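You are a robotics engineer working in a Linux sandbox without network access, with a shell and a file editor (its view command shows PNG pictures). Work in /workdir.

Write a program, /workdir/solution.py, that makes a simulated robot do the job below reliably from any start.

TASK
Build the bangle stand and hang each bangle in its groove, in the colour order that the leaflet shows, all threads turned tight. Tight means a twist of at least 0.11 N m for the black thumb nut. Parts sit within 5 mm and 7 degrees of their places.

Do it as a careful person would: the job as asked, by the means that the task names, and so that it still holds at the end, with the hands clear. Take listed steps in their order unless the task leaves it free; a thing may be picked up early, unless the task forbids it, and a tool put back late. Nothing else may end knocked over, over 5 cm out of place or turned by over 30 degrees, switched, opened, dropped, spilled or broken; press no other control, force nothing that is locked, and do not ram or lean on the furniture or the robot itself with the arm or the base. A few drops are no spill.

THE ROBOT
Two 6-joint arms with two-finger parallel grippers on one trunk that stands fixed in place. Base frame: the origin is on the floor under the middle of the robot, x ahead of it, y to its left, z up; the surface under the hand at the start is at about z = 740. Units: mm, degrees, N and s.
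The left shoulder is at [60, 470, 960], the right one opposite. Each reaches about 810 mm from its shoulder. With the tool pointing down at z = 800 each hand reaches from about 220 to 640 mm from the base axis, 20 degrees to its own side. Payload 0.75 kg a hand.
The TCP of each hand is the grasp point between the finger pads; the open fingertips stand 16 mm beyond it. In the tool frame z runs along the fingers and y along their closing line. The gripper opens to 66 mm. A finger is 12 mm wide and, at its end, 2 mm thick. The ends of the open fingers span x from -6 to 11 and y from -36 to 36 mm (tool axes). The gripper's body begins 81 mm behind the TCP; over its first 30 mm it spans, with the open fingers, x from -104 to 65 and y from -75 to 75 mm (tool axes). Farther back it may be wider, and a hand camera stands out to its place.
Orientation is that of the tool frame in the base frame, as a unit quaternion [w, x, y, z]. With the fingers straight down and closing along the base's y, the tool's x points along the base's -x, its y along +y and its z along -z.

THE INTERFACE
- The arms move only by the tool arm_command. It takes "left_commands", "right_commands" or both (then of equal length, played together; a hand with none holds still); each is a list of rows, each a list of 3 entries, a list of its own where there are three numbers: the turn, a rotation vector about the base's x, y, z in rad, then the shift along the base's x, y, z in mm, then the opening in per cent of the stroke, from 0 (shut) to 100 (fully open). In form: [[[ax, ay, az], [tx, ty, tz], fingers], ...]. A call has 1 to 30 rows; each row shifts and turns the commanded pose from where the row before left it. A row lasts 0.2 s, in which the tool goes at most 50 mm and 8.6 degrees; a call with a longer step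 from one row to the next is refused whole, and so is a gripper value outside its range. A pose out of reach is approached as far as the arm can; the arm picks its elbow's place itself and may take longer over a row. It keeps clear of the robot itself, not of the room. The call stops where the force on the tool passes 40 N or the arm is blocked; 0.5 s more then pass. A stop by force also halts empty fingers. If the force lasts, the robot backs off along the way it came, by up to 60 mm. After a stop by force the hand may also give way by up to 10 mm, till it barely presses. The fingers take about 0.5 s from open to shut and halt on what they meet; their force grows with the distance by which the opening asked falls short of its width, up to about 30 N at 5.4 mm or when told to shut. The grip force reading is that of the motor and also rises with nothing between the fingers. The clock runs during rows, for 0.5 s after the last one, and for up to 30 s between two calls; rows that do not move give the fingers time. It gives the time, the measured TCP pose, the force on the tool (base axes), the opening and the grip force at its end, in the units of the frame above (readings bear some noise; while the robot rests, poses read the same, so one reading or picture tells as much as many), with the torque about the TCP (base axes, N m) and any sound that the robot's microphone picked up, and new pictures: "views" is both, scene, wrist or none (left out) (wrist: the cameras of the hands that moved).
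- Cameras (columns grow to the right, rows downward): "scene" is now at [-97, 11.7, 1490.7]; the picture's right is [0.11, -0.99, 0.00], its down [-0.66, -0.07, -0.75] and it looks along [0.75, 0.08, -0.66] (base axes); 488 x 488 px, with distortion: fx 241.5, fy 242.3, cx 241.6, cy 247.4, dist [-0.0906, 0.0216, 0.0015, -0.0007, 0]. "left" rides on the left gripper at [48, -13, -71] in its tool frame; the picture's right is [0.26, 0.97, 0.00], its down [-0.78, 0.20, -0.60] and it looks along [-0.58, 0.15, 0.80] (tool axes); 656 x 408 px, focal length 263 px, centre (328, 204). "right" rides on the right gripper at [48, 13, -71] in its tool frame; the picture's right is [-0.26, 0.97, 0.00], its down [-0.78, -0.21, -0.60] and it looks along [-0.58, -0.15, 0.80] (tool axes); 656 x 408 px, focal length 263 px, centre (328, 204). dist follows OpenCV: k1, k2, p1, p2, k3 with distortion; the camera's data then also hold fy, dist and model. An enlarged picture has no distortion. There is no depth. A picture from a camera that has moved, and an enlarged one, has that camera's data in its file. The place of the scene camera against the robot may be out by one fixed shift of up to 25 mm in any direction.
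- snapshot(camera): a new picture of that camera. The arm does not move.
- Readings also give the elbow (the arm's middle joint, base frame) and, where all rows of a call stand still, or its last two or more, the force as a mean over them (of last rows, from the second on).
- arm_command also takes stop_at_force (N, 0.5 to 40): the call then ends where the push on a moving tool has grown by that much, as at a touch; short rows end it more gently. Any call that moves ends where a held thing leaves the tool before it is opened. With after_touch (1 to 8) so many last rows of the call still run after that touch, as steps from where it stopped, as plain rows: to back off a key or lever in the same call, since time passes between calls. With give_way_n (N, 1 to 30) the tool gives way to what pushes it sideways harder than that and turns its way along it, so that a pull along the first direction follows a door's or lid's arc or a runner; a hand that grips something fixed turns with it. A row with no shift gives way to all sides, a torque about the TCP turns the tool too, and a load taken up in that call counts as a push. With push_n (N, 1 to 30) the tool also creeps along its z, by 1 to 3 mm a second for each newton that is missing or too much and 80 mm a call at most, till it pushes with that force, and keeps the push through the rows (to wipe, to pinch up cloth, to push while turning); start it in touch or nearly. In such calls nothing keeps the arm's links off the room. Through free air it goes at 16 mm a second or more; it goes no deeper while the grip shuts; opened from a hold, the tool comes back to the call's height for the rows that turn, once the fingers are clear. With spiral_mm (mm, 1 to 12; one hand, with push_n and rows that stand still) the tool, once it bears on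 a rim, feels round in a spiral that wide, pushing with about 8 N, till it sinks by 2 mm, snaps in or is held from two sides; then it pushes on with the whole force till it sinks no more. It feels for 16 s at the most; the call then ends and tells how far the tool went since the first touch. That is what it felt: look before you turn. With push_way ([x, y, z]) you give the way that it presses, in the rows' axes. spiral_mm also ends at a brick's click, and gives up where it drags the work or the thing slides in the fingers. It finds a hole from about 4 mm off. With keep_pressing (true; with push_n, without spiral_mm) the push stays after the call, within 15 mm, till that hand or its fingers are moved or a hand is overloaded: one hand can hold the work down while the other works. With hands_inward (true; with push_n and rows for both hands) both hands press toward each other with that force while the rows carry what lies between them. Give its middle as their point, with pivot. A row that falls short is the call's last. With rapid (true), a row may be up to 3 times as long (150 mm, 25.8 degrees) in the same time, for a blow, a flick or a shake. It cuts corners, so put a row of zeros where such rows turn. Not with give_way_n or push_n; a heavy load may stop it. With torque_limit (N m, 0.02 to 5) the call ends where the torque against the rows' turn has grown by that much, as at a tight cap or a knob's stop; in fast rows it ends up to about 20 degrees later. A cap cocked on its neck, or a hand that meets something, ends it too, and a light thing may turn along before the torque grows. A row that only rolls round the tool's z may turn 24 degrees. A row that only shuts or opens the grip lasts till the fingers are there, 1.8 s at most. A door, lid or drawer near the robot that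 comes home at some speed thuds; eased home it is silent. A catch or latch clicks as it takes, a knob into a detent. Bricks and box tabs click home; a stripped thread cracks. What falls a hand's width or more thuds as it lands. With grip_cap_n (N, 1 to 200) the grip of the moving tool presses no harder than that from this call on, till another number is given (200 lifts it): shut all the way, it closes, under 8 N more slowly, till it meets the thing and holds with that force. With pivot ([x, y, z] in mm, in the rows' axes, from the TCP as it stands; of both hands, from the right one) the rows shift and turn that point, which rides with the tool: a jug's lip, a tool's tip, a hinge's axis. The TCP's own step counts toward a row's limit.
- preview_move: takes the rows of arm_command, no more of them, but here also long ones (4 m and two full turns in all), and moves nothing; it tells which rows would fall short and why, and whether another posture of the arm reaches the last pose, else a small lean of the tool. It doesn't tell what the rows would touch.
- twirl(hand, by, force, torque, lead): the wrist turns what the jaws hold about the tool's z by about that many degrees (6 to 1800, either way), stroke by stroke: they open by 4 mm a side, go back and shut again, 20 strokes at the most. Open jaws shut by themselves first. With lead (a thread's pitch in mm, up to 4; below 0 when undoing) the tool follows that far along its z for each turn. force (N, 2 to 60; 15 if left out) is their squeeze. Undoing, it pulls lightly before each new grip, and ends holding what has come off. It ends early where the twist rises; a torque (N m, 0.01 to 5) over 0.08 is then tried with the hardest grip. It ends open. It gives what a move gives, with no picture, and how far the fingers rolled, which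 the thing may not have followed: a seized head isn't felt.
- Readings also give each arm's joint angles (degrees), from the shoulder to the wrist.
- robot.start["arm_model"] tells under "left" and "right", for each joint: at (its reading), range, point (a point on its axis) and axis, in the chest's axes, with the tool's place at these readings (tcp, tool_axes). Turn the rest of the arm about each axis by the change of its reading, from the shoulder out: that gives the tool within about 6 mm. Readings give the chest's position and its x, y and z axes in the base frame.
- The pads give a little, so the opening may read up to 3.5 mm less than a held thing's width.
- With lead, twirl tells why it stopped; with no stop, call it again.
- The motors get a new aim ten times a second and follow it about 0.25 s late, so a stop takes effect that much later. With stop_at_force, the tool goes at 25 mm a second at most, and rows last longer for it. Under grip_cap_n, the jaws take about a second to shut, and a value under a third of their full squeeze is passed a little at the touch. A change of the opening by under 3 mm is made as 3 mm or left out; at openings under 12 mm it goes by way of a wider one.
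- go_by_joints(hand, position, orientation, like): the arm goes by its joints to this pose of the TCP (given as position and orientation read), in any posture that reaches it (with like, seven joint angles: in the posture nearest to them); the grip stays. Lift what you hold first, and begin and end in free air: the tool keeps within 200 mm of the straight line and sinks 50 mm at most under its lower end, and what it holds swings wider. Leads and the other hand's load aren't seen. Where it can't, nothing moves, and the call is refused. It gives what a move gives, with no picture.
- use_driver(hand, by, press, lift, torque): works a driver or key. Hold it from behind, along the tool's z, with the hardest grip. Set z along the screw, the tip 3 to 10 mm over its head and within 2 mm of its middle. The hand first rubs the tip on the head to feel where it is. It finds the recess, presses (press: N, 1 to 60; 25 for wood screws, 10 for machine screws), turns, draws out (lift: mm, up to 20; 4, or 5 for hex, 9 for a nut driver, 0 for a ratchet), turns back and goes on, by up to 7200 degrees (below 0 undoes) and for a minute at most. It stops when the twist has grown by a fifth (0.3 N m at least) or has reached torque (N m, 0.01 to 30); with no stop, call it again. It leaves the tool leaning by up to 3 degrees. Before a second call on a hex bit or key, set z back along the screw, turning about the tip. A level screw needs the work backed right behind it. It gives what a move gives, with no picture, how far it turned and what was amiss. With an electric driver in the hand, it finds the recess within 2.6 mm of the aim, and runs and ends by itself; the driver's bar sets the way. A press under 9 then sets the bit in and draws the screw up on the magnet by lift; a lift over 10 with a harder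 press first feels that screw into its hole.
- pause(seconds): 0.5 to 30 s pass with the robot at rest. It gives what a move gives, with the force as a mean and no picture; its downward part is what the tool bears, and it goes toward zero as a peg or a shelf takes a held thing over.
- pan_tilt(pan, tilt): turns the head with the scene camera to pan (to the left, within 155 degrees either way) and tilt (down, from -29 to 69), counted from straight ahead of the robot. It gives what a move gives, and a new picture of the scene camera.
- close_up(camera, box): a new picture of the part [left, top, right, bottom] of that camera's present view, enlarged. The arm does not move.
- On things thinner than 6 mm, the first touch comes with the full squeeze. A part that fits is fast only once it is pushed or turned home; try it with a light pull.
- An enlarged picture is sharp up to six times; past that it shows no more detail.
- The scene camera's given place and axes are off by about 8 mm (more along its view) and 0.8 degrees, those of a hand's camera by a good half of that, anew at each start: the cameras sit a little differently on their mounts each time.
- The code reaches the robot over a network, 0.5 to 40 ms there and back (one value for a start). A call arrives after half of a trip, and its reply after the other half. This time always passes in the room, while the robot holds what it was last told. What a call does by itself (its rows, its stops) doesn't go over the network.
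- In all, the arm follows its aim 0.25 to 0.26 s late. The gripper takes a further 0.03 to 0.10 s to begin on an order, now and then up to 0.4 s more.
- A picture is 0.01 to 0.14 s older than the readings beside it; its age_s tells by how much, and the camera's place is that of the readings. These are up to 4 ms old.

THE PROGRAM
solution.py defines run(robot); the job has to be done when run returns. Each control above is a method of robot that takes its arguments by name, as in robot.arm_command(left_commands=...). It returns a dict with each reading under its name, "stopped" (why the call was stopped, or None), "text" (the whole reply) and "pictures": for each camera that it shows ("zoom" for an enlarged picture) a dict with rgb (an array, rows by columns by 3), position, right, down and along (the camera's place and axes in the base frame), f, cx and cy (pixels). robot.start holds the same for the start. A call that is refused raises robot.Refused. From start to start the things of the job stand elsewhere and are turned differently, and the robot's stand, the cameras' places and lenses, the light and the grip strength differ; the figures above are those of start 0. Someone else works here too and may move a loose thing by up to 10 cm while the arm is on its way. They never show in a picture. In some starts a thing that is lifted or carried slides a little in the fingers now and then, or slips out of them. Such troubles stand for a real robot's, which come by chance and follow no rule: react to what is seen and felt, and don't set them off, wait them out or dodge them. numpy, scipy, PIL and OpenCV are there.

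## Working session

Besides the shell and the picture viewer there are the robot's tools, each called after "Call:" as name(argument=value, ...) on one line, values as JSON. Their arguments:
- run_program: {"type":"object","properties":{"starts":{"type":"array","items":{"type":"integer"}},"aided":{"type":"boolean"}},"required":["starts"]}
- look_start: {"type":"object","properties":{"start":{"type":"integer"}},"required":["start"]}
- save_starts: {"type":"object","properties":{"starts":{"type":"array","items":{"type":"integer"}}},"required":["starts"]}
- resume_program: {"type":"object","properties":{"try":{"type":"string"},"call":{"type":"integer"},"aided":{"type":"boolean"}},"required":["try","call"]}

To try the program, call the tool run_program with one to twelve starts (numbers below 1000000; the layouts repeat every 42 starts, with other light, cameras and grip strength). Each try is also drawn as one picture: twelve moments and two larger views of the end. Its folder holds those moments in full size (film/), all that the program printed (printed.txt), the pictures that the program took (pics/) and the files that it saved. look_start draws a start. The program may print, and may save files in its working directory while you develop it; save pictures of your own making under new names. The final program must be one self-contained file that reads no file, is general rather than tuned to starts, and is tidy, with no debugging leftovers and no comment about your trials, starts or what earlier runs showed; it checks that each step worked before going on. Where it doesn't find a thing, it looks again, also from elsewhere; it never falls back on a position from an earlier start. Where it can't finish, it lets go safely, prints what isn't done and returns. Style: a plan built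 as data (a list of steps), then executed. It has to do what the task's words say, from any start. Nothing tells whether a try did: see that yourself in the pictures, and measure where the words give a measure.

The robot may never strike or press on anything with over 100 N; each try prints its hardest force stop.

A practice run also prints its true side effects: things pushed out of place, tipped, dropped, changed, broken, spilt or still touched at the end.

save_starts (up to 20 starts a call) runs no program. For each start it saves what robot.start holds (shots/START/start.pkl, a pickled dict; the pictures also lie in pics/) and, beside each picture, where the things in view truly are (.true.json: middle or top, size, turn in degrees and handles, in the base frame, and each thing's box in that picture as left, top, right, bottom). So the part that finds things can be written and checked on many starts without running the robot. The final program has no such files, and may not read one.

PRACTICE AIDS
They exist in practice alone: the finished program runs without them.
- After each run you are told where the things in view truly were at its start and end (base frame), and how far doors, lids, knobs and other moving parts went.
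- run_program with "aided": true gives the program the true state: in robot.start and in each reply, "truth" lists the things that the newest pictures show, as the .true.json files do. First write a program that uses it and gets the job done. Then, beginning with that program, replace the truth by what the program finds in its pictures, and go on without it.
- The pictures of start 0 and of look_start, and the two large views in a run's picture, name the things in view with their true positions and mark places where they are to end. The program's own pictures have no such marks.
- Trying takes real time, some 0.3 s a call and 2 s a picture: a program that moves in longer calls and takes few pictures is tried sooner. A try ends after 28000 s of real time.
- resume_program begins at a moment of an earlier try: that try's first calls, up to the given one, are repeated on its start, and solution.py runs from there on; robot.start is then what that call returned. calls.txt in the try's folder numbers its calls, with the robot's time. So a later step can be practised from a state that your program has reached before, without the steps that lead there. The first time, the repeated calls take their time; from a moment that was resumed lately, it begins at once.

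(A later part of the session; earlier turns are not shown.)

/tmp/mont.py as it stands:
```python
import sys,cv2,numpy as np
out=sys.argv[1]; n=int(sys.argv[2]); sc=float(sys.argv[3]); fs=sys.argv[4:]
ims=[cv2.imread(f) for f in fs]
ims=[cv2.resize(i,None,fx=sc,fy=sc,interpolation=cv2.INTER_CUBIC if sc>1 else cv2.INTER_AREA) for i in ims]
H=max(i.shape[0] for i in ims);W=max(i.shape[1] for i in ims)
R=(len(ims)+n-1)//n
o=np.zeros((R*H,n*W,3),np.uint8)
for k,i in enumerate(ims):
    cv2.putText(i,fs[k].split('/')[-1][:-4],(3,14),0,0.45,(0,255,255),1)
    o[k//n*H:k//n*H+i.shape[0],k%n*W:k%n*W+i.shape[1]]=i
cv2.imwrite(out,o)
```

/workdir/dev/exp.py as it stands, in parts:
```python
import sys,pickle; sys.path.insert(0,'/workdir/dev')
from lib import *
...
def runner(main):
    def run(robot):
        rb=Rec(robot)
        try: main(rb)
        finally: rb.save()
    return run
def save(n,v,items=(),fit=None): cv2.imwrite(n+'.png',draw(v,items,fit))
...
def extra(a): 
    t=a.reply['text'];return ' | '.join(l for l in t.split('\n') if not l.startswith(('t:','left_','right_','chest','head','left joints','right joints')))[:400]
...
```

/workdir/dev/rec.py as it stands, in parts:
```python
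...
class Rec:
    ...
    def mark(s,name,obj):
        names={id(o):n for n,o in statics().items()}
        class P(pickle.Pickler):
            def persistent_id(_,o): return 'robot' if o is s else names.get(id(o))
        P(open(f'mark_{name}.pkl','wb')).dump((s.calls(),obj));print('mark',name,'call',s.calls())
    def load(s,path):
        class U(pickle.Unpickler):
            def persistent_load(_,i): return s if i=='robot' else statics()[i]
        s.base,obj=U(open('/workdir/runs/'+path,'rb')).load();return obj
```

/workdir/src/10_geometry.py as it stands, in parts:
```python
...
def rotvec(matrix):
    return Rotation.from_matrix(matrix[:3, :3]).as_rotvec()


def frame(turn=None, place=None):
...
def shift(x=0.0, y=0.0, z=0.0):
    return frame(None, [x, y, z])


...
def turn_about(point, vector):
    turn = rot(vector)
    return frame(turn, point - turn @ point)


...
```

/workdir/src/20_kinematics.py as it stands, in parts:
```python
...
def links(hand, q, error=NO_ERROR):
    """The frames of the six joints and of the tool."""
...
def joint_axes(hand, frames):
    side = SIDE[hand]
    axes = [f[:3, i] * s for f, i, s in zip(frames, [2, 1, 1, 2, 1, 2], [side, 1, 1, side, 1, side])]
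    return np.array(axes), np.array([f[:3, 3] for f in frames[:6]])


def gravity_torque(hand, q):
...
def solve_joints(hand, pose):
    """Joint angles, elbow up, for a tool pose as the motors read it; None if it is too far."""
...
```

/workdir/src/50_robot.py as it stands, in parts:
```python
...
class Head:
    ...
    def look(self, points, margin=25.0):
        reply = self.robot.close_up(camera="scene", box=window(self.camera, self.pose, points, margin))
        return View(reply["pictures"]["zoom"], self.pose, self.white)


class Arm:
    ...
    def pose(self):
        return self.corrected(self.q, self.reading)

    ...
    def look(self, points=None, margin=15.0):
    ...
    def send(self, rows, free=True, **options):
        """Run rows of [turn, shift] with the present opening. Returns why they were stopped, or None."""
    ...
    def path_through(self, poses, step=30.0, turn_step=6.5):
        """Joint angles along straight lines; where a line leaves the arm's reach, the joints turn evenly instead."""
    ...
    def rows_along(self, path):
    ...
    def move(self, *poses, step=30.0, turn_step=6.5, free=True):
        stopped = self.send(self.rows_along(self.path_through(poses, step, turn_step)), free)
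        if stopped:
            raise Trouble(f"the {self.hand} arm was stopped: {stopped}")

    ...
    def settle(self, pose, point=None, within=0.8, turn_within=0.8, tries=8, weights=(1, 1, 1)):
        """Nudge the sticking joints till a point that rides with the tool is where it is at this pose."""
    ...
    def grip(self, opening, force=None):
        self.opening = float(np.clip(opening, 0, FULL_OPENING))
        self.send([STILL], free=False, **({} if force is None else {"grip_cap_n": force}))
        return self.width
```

Call:
resume_program(try="017_start0", call=131)

```text
start 0: the program ran to its end; ended at 178 s after 17 calls; force stops 0; side effects: bs nut2 is still touched; bs nut2 does not stay where it was left; picture: runs/018_start0/film.png
truly, at the start (base frame, mm): bangle stand foot middle [459.0, 92.0, 752.0], turned -87.0 degrees; price sign middle [526.0, -270.0, 772.0], turned -80.0 degrees; short post middle [528.0, 290.0, 801.0], turned -102.0 degrees; long velvet roll middle [320.0, 355.0, 764.0], turned 91.0 degrees; red bangle middle [426.0, -224.0, 777.0], turned -80.0 degrees; orange bangle middle [321.0, -156.0, 777.0], turned -80.0 degrees; yellow bangle middle [349.0, -322.0, 777.0], turned -80.0 degrees; green bangle middle [433.0, -265.0, 777.0], turned -80.0 degrees; middling post middle [557.0, 423.0, 826.0], turned -102.0 degrees; long velvet roll middle [410.0, 384.0, 764.0], turned -102.0 degrees; teal bangle middle [335.0, -239.0, 777.0], turned -80.0 degrees; blue bangle middle [412.0, -141.0, 777.0], turned -80.0 degrees; purple bangle middle [440.0, -307.0, 777.0], turned -80.0 degrees; pink bangle middle [328.0, -198.0, 777.0], turned -80.0 degrees; tall post middle [543.0, 356.0, 851.0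], turned -102.0 degrees; short velvet roll middle [482.0, 319.0, 764.0], turned -108.0 degrees
truly, at the end (base frame, mm): bangle stand foot middle [459.0, 92.0, 752.0], turned -87.0 degrees; price sign middle [526.0, -271.0, 772.0], turned -80.0 degrees; short post middle [394.0, 88.0, 797.0], turned -87.0 degrees; long velvet roll middle [323.0, 356.0, 764.0], turned 90.0 degrees; red bangle middle [426.0, -224.0, 777.0], turned -81.0 degrees; orange bangle middle [321.0, -156.0, 777.0], turned -80.0 degrees; yellow bangle middle [349.0, -322.0, 777.0], turned -80.0 degrees; green bangle middle [433.0, -265.0, 777.0], turned -80.0 degrees; middling post middle [560.0, 423.0, 826.0], turned -102.0 degrees; long velvet roll middle [394.0, 88.0, 820.0], turned -87.0 degrees; teal bangle middle [335.0, -239.0, 777.0], turned -80.0 degrees; blue bangle middle [412.0, -141.0, 777.0], turned -80.0 degrees; purple bangle middle [440.0, -307.0, 777.0], turned -80.0 degrees; pink bangle middle [328.0, -198.0, 777.0], turned -80.0 degrees; tall post middle [546.0, 356.0, 851.0], turned -102.0 degrees; short velvet roll middle [485.0, 319.0, 764.0], turned -109.0 degrees
mark roll call 133
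nut [ 494.24 -199.96  757.07] [-0.02 -0.06  0.  ]
0.6607142857142857
miss [ 0.52  0.46 -0.69] [ 0.63  0.26 -0.23]
width 20.4 30.2
e in hand change [ 0.22  0.17 -0.52] [0.04 0.56 0.  ]
   rel goal [ 0.62 -1.1   8.84] [ 0.06  0.19 -0.16]
    0.35714285714285715 30
mark nut call 148
```

```bash
cd /workdir; python /tmp/mont.py /tmp/m1.png 1 1 runs/018_start0/e.png; cat > solution.py <<'E'
import sys; sys.path.insert(0,'/workdir/dev')
from exp import *
def main(rb):
    b,O,held,goal=rb.load('018_start0/mark_nut.pkl');L,R=b.left,b.right;sh=NUT
    def st(t): P=inv(goal)@R.pose@held;print(t,P[:3,3],deg(rotvec(P)),R.force,R.reply['right_moment'],R.width,extra(R))
    k=[0]
    def pic():
        v=L.look(put(goal,[[0,0,-8]]),22);v.image*=1.5;save('p%d'%k[0],v);k[0]+=1
    print(R.settle(shift(z=2)@goal@inv(held),goal[:3,3],within=.8,turn_within=1.2,weights=(1,1,.3)));st('settled');pic()
    R.move(shift(z=-4)@goal@inv(held),step=2,free=False);st('down');pic()
    R.send([STILL]*8,push_n=4,push_way=[0,0,-1]);st('push');pic()
    def turn(a,**o):
        n=int(abs(a)/7)+1;P=(R.pose@held)[:3,3]
        path=R.path_through([turn_about(P,rad(a*i/n)*EZ)@R.pose for i in range(1,n+1)],turn_step=8)
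        R.send(R.rows_along(path),free=False,**o)
    turn(-40,push_n=4,push_way=[0,0,-1]);st('turn');pic()
    rb.mark('on',(b,O,held,goal))
    for i in range(4):
        R.grip(34);st('open');
        if i==0: pic()
        turn(90);R.grip(0);st('shut');turn(-90,push_n=3,push_way=[0,0,-1]);st('turn')
    R.grip(34);pic()
run=runner(main)
E
```

```text
(no output)
```

Call:
resume_program(try="018_start0", call=148)

```text
start 0: the program ran to its end; ended at 224 s after 27 calls; force stops 0; side effects: bs nut2 on the floor; bs base is still touched; picture: runs/019_start0/film.png
truly, at the start (base frame, mm): bangle stand foot middle [459.0, 92.0, 752.0], turned -87.0 degrees; price sign middle [526.0, -270.0, 772.0], turned -80.0 degrees; short post middle [528.0, 290.0, 801.0], turned -102.0 degrees; long velvet roll middle [320.0, 355.0, 764.0], turned 91.0 degrees; red bangle middle [426.0, -224.0, 777.0], turned -80.0 degrees; orange bangle middle [321.0, -156.0, 777.0], turned -80.0 degrees; yellow bangle middle [349.0, -322.0, 777.0], turned -80.0 degrees; green bangle middle [433.0, -265.0, 777.0], turned -80.0 degrees; middling post middle [557.0, 423.0, 826.0], turned -102.0 degrees; long velvet roll middle [410.0, 384.0, 764.0], turned -102.0 degrees; teal bangle middle [335.0, -239.0, 777.0], turned -80.0 degrees; blue bangle middle [412.0, -141.0, 777.0], turned -80.0 degrees; purple bangle middle [440.0, -307.0, 777.0], turned -80.0 degrees; pink bangle middle [328.0, -198.0, 777.0], turned -80.0 degrees; tall post middle [543.0, 356.0, 851.0], turned -102.0 degrees; short velvet roll middle [482.0, 319.0, 764.0], turned -108.0 degrees
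truly, at the end (base frame, mm): bangle stand foot middle [432.0, 65.0, 752.0], turned -79.0 degrees; price sign middle [526.0, -271.0, 772.0], turned -80.0 degrees; short post middle [368.0, 53.0, 797.0], turned -79.0 degrees; long velvet roll middle [323.0, 356.0, 764.0], turned 90.0 degrees; red bangle middle [426.0, -224.0, 777.0], turned -81.0 degrees; orange bangle middle [321.0, -156.0, 777.0], turned -80.0 degrees; yellow bangle middle [349.0, -322.0, 777.0], turned -80.0 degrees; green bangle middle [433.0, -265.0, 777.0], turned -80.0 degrees; middling post middle [560.0, 423.0, 826.0], turned -102.0 degrees; long velvet roll middle [368.0, 53.0, 820.0], turned -79.0 degrees; teal bangle middle [335.0, -239.0, 777.0], turned -80.0 degrees; blue bangle middle [412.0, -141.0, 777.0], turned -80.0 degrees; purple bangle middle [440.0, -307.0, 777.0], turned -80.0 degrees; pink bangle middle [328.0, -198.0, 777.0], turned -80.0 degrees; tall post middle [546.0, 356.0, 851.0], turned -102.0 degrees; short velvet roll middle [485.0, 319.0, 764.0], turned -109.0 degrees
True
settled [0.64 0.18 3.13] [0.24 0.27 0.2 ] [-0.2  0.3 -0.1] [-0.02, 0.04, -0.03] 20.4 
down [ 1.51 -1.25  1.  ] [ 0.04 -0.02 -0.28] [0.8 0.5 1.6] [-0.04, 0.03, 0.06] 20.4 
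push [ 3.9  -0.8   0.87] [ 0.23 -0.92 -0.31] [1.7 2.8 5. ] [0.01, -0.02, 0.04] 20.4 
turn [ 0.71 -1.81  0.89] [  0.33  -0.34 -40.31] [-1.  -5.5  4.8] [0.02, 0.01, 0.04] 20.4 
mark on call 156
open [-2.76 -0.78 -8.89] [ -0.36   0.8  -40.65] [-3.  -5.8  0.6] [0.0, -0.03, 0.02] 34.2 
shut [ -3.8    7.62 -13.6 ] [-1.25 -0.21 49.47] [-3.4 -2.8  4.4] [0.04, 0.07, 0.01] 4.2 
turn [ -0.32   0.46 -14.38] [ -1.22   0.7  -41.34] [ 1.7 -3.3  4.8] [0.1, 0.03, 0.06] 4.2 heard: thud
open [ -0.63   2.33 -13.99] [ -1.25   0.44 -41.37] [1.6 1.9 8.1] [0.02, 0.06, 0.0] 33.9 
shut [ -4.38  15.7  -14.52] [-1.84 -1.34 49.08] [-4.4 -3.8  7.5] [-0.04, 0.13, -0.05] 16.2 
turn [ -1.48   6.47 -12.26] [ -2.75  -0.05 -41.86] [ 4.5 -3.5  4.9] [0.0, -0.01, 0.11] 0.0 
open [ -4.69  19.87 -12.44] [ -2.65   0.14 -40.97] [ 3.5 -1.9  4.1] [-0.07, -0.06, 0.16] 33.9 
shut [-15.68  48.28 -26.51] [-3.11 -0.71 50.81] [-0.8 -0.9  0.6] [-0.02, -0.02, -0.05] 0.0 
turn [-29.23  74.58 -82.7 ] [ -2.83   3.97 -37.57] [-2.6 -7.1  1.8] [0.02, -0.02, 0.02] 0.0 
open [-29.02  74.   -82.4 ] [ -2.96   3.83 -37.79] [-1.6 -5.8  1.5] [0.03, 0.04, 0.08] 33.9 
shut [-29.17  76.74 -86.2 ] [-4.12  0.42 52.24] [-0.9 -0.5  0.1] [-0.05, 0.01, -0.04] 0.0 
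turn [-24.65  75.18 -85.96] [ -2.5    1.95 -37.96] [-0.1 -3.9  4.3] [0.0, 0.02, 0.07] 0.0
```

View /tmp/m1.png

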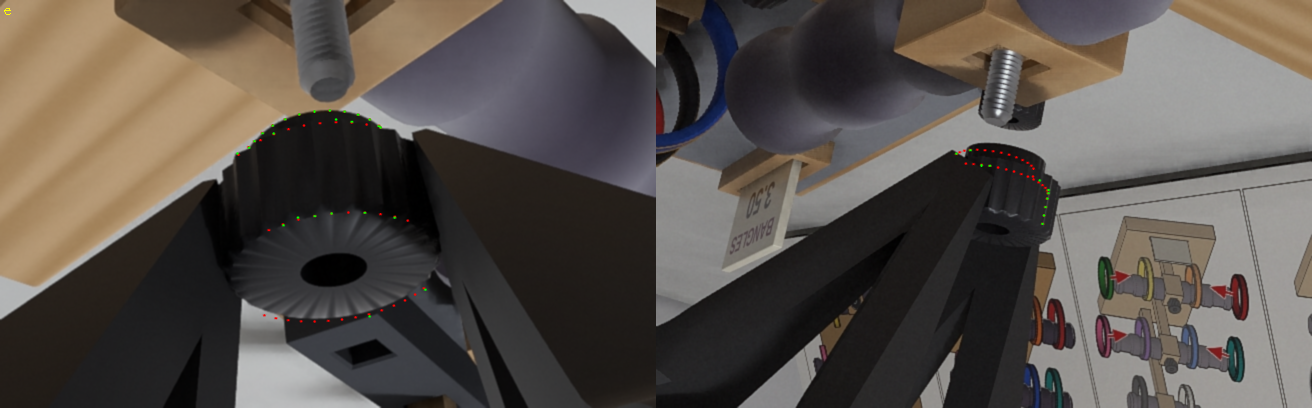

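```bash
cd /workdir; cat > /tmp/a.py <<'E'
import sys,pickle; sys.path.insert(0,'/workdir/dev')
from exp import *
def walk(run,h='left'):
    Lg=pickle.load(open(f'runs/{run}/log.pkl','rb'));C=None;out=[]
    for n,k,r in Lg:
        if n=='go_by_joints' and k['hand']==h:
            w,x,y,z=k['orientation'];C=frame(Rotation.from_quat([x,y,z,w]).as_matrix(),k['position'])
        elif n=='arm_command' and h+'_commands' in k and C is not None:
            for a,t,g in k[h+'_commands']: C=frame(rot(a)@C[:3,:3],C[:3,3]+t)
            if r['stopped'] or 'push_n' in k: break
            q=rad(np.delete(r[h+'_joint angles'],2));qc=solve_joints(h,C)
            if qc is not None: out.append((q,qc-q,np.array(r[h+'_contact_force']),np.array(r[h+'_moment'])))
    return out
for h in('left','right'):
    D=walk('010_start0',h);print(h,len(D))
    A=[];B=[]
    for q,lag,F,M in D:
        fr=links(h,q);ax,pt=joint_axes(h,fr);J=np.cross(ax,fr[-1][:3,3]-pt)*1e-3;P=np.linalg.pinv(J);g=gravity_torque(h,q)
        A.append(np.c_[P*deg(lag),P*g]);B.append(F)
    A=np.vstack(A);B=np.concatenate(B);use=[0,1,2,3,4,7,8,10];x=np.linalg.lstsq(A[:,use],B,rcond=None)[0];print(x,np.std(A[:,use]@x-B),np.std(B))
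    if h=='left':
        for q,lag,F,M in D[14:44]: print(deg(q),deg(lag),F,M)
E
python /tmp/a.py
```

```text
left 115
[-0.42 -0.75 -1.62 -0.43 -2.17 -0.1  -0.08 -4.36] 1.1838201414426734 1.8566140333890364
[41.  33.9 79.3  4.8 56.6 -4. ] [ 0.03 -0.71 -0.43 -0.01 -0.23 -0.19] [-0.6  0.3  0.4] [-0.02 -0.08  0.  ]
[41.  33.9 79.6  4.4 55.8 -4. ] [ 0.03 -1.32 -0.53 -0.02  0.03  0.11] [ 2.8 -2.5 -0.7] [0.04 0.04 0.02]
[41.  33.5 79.8  4.6 55.8 -4. ] [ 0.03 -1.71 -0.62  0.19  0.02  0.11] [ 4.1 -3.7 -1.3] [0.02 0.02 0.01]
[41.  34.2 78.7  4.6 57.6 -3.6] [ 0.03 -0.05 -1.89  0.04  0.56  0.18] [-4.4  3.2 -0.4] [ 0.02  0.01 -0.02]
[41.  34.3 78.5  4.7 57.  -4.1] [ 0.03 -1.74 -0.97 -0.06 -0.05  0.01] [ 1.8 -0.3 -1.7] [-0.02  0.03  0.04]
[41.  34.3 78.5  4.6 57.  -4.1] [ 0.03 -0.89 -1.05  0.14  0.15 -0.17] [-0.8  1.   0.3] [-0.02  0.01  0.04]
[41.  34.3 78.3  4.8 57.4 -4.1] [ 0.03 -0.89 -0.85 -0.16 -0.25  0.57] [-3.   2.2  0. ] [ 0.   -0.06 -0.02]
[41.  34.3 78.3  4.8 57.3 -4.1] [ 0.03 -0.89 -0.93 -0.39 -0.24  0.27] [-2.3  2.3  1.1] [0.02 0.04 0.01]
[41.  34.3 78.3  4.4 57.3 -4.1] [ 0.03 -0.89 -0.93 -0.15 -0.09  0.27] [-2.2  2.2  0.3] [-0.04 -0.04  0.  ]
[41.1 29.2 81.5  4.2 60.  -3.7] [ 0.54 -2.    0.62 -0.39 -0.45  0.86] [ 3.5 -2.7 -1.3] [-0.04 -0.03 -0.01]
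[41.1 29.2 81.7  4.4 60.6 -3.6] [ 0.03 -1.15 -0.38  0.18  0.06 -0.15] [ 0.2 -0.6  0.5] [-0.02 -0.04 -0.02]
[41.1 29.2 81.7  4.4 60.6 -3.7] [ 0.03 -1.15 -0.3   0.24 -0.18  0.  ] [ 0.6 -0.6 -0.1] [-0.01 -0.06  0.02]
[41.1 29.2 81.7  4.4 60.6 -3.7] [ 0.03 -1.15 -0.3   0.37 -0.18 -0.05] [ 0.6 -0.7 -0.6] [-0.04 -0.02 -0.03]
[41.1 29.2 81.7  5.  60.9 -3.7] [ 0.03 -1.15 -0.3  -0.09 -0.48 -0.2 ] [-1.5 -0.2 -0.1] [-0.01 -0.06  0.03]
[41.1 29.2 81.7  4.3 60.6 -3.8] [ 0.03 -1.15 -0.3   0.01 -0.36 -0.19] [ 1.2 -1.1 -0.4] [-0.01  0.06  0.04]
[41.1 29.2 81.7  4.5 60.5 -3.8] [ 0.03 -1.15 -0.3   0.19 -0.19  0.14] [ 1.8 -1.3 -0.4] [0.   0.03 0.02]
[41.1 29.2 81.7  4.5 60.5 -3.8] [ 0.03 -1.15 -0.3   0.05  0.06  0.14] [ 1.5 -1.5 -0.4] [ 0.02  0.06 -0.05]
[41.1 29.1 82.   4.5 60.4 -3.8] [ 0.03 -1.05 -0.6   0.05  0.29  0.14] [ 2.2 -1.8  0.3] [0.01 0.04 0.02]
[41.1 29.  82.   4.6 60.6 -3.7] [ 0.03 -1.86 -0.48 -0.05 -0.34  0.47] [ 2.5 -1.5 -0.7] [ 0.03  0.   -0.08]
[41.1 28.9 82.   4.6 60.4 -4. ] [ 0.03 -1.05 -0.48  0.06 -0.43 -0.13] [1.4 0.3 0. ] [0.01 0.02 0.06]
[40.  31.7 79.5  4.3 59.8 -4.8] [-0.09 -0.1  -1.43 -0.09 -0.36 -0.05] [-3.3  3.   0.2] [0.01 0.04 0.04]
[40.  31.9 79.5  4.6 59.4 -4.9] [ 0.12 -0.31 -0.87  0.27 -0.72 -0.22] [-2.2  2.2 -0.7] [0.06 0.02 0.01]
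[40.  31.9 79.5  4.8 58.3 -4.8] [ 0.12 -0.92 -0.87 -0.1   0.31  0.61] [ 1.6 -1.1 -0.2] [ 0.06  0.   -0.09]
[40.  31.9 79.5  4.6 58.8 -4.8] [ 0.12 -0.93 -0.87 -0.13  0.52 -0.33] [ 0.  -1.1  0.3] [-0.03  0.02  0.02]
[40.  31.9 79.4  4.5 59.9 -4.8] [ 0.12 -0.93 -0.77  0.1  -0.37  0.06] [-1.4  1.7  0.2] [ 0.02  0.04 -0.02]
[40.  31.9 79.4  4.9 59.2 -5.2] [ 0.12 -0.93 -0.87 -0.1  -0.28 -0.09] [-2.1  1.8 -0.5] [0.04 0.   0.04]
[40.  31.9 79.2  4.5 59.4 -5.1] [ 0.12 -0.93 -0.67 -0.16 -0.37  0.52] [-1.5  2.5  0.2] [-0.03  0.02 -0.03]
[40.  31.9 79.2  4.5 59.4 -5.1] [ 0.12 -0.93 -0.75  0.25 -0.29  0.15] [-2.3  1.6 -0.8] [ 0.01 -0.02 -0.01]
[40.  32.4 79.   4.7 59.6 -5.1] [ 0.12 -0.7  -0.55  0.2  -0.49  0.15] [-3.6  2.2  0.1] [ 0.01 -0.06 -0.04]
[40.  32.4 79.   4.8 59.6 -5.3] [ 0.12 -2.03 -0.63 -0.04 -0.41 -0.24] [ 0.8 -0.4 -1.1] [-0.03  0.02  0.04]
right 12
[-0.13 -0.52 -1.73 -0.1  -2.07 -0.09 -0.01 -5.15] 1.4242415765494754 2.1755994632954287
```

```bash
cd /workdir; ls; wc -l src/* dev/*; cat src/10_geometry.py src/20_kinematics.py
```

```text
dev
pics
runs
shots
solution.py
src
start0
    103 src/10_geometry.py
     68 src/20_kinematics.py
    330 src/30_vision.py
     48 src/40_parts.py
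    261 src/50_robot.py
     89 src/60_bench.py
      0 dev/__pycache__
    816 dev/cal.pkl
     27 dev/exp.py
     18 dev/io_.py
     38 dev/kin.py
     38 dev/lib.py
     37 dev/rec.py
    110 dev/vis.py
   1983 total
from itertools import combinations

import cv2
import numpy as np
from scipy.spatial.transform import Rotation

# ---------------------------------------------------------------- geometry

EX, EY, EZ = np.eye(3)
rad, deg, norm = np.radians, np.degrees, np.linalg.norm


def rot(vector):
    return Rotation.from_rotvec(vector).as_matrix()


def rotvec(matrix):
    return Rotation.from_matrix(matrix[:3, :3]).as_rotvec()


def frame(turn=None, place=None):
    out = np.eye(4)
    if turn is not None:
        out[:3, :3] = turn
    if place is not None:
        out[:3, 3] = place
    return out


def spin(axis, angle):
    """The matrix that turns about a coordinate axis (0, 1 or 2)."""
    out, i, j = np.eye(3), (axis + 1) % 3, (axis + 2) % 3
    out[i, i] = out[j, j] = np.cos(angle)
    out[j, i] = np.sin(angle)
    out[i, j] = -out[j, i]
    return out


def shift(x=0.0, y=0.0, z=0.0):
    return frame(None, [x, y, z])


def level(place, yaw=0.0):
    return frame(spin(2, rad(yaw)), place)


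def tool_pose(place, yaw=0.0, tilt=0.0):
    """Fingers down, camera facing yaw, the fingers then swung that way by tilt."""
    return frame(spin(2, rad(yaw)) @ spin(1, np.pi - rad(tilt)), place)


def inv(pose):
    return frame(pose[:3, :3].T, -pose[:3, :3].T @ pose[:3, 3])


def put(pose, points):
    return np.asarray(points, float) @ pose[:3, :3].T + pose[:3, 3]


def unit(vectors):
    vectors = np.asarray(vectors, float)
    return vectors / np.maximum(norm(vectors, axis=-1, keepdims=True), 1e-12)


def yaw_of(vector):
    return deg(np.arctan2(vector[1], vector[0]))


def heading(yaw):
    return np.array([np.cos(rad(yaw)), np.sin(rad(yaw)), 0.0])


def wrap(angle, period=360.0):
    return (angle + period / 2) % period - period / 2


def angle_between(a, b):
    return deg(np.arccos(np.clip(unit(a) @ unit(b), -1, 1)))


def turn_about(point, vector):
    turn = rot(vector)
    return frame(turn, point - turn @ point)


def twist(motion, point):
    """A rigid motion as its rotation vector and the shift of one point."""
    return np.r_[rotvec(motion), put(motion, point) - point]


def blend(a, b, share):
    return frame(rot(share * rotvec(b @ inv(a))) @ a[:3, :3], a[:3, 3] + share * (b[:3, 3] - a[:3, 3]))


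def spread(turn, move):
    """The covariance of a twist, from deviations in degrees and mm."""
    return np.diag(np.r_[rad(np.broadcast_to(turn, 3)), np.broadcast_to(move, 3)] ** 2)


class Trouble(Exception):
    """A step did not work out."""


# -------------------------------------------------------------- kinematics

SIDE = {"left": -1.0, "right": 1.0}
SHOULDER = {"left": np.array([60.0, 470.0, 960.0]), "right": np.array([60.0, -470.0, 960.0])}
ELBOW, FOREARM, HAND = np.array([59.6, 0.0, 300.0]), 300.0, 199.7
JOINT_RANGE = rad([[-170, 170], [-100, 67], [24, 165], [-170, 170], [8, 120], [-170, 170]])
LINK_MASSES = [(1, 0.8, [20, 0, 210]), (2, 0.32, [0, 0, 105]), (3, 0.41, [0, 0, 50]),
               (4, 0.12, [0, 0, 45]), (5, 0.75, [-8, 0, 0])]

# Errors of an arm: joint zeros, base shift, base tilt, link lengths, sag per N m, camera mount.
ERROR_SD = np.r_[rad([1.5, 1.5, 2, 3, 2, 3]), [15, 15, 8], rad([0.8, 0.8]), [4, 4, 2],
                 rad([0.05, 0.15, 0.3, 0.4, 0.2]), rad([0.4, 0.4, 0.4]), [3, 3, 3]]
NO_ERROR = np.zeros(len(ERROR_SD))


def links(hand, q, error=NO_ERROR):
    """The frames of the six joints and of the tool."""
    side = SIDE[hand]
    steps = [(2, side, [0, 0, 0]), (1, 1, [0, 0, 0]), (1, 1, ELBOW + error[11] * EZ),
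             (2, side, [0, 0, 200 + error[12]]), (1, 1, [0, 0, 100]), (2, side, [0, 0, 104.7 + error[13]])]
    pose = frame(spin(0, error[9]) @ spin(1, error[10]), SHOULDER[hand] + error[6:9])
    out = []
    for angle, (axis, sign, offset) in zip(q, steps):
        pose = pose @ frame(spin(axis, sign * angle), offset)
        out.append(pose)
    return out + [pose @ shift(z=95)]


def joint_axes(hand, frames):
    side = SIDE[hand]
    axes = [f[:3, i] * s for f, i, s in zip(frames, [2, 1, 1, 2, 1, 2], [side, 1, 1, side, 1, side])]
    return np.array(axes), np.array([f[:3, 3] for f in frames[:6]])


def gravity_torque(hand, q):
    frames = links(hand, q)
    axes, points = joint_axes(hand, frames)
    torque = np.zeros(6)
    for link, mass, centre in LINK_MASSES:
        arms = put(frames[link], centre) - points[:link + 1]
        torque[:link + 1] += (axes[:link + 1] * np.cross(arms, -9.81e-3 * mass * EZ)).sum(1)
    return torque


def true_links(hand, q, error):
    return links(hand, q + error[:6] + np.r_[0, error[14:19]] * gravity_torque(hand, q), error)


def within_range(q):
    return q is not None and (q > JOINT_RANGE[:, 0]).all() and (q < JOINT_RANGE[:, 1]).all()


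def solve_joints(hand, pose):
    """Joint angles, elbow up, for a tool pose as the motors read it; None if it is too far."""
    side, upper = SIDE[hand], norm(ELBOW)
    wrist = pose[:3, 3] - HAND * pose[:3, 2] - SHOULDER[hand]
    cosine = (wrist @ wrist - upper ** 2 - FOREARM ** 2) / (2 * upper * FOREARM)
    if abs(cosine) >= 1:
        return None
    bend, kink = np.arccos(cosine), np.arctan2(ELBOW[0], ELBOW[2])
    waist = np.arctan2(wrist[1], wrist[0])
    shoulder = (np.arctan2(norm(wrist[:2]), wrist[2]) - kink
                - np.arctan2(FOREARM * np.sin(bend), upper + FOREARM * cosine))
    rest = (spin(2, waist) @ spin(1, shoulder + bend + kink)).T @ pose[:3, :3]
    return np.array([side * waist, shoulder, bend + kink, side * np.arctan2(rest[1, 2], rest[0, 2]),
                     np.arccos(np.clip(rest[2, 2], -1, 1)), side * np.arctan2(rest[2, 1], -rest[2, 0])])

wc: dev/__pycache__: Is a directory
```

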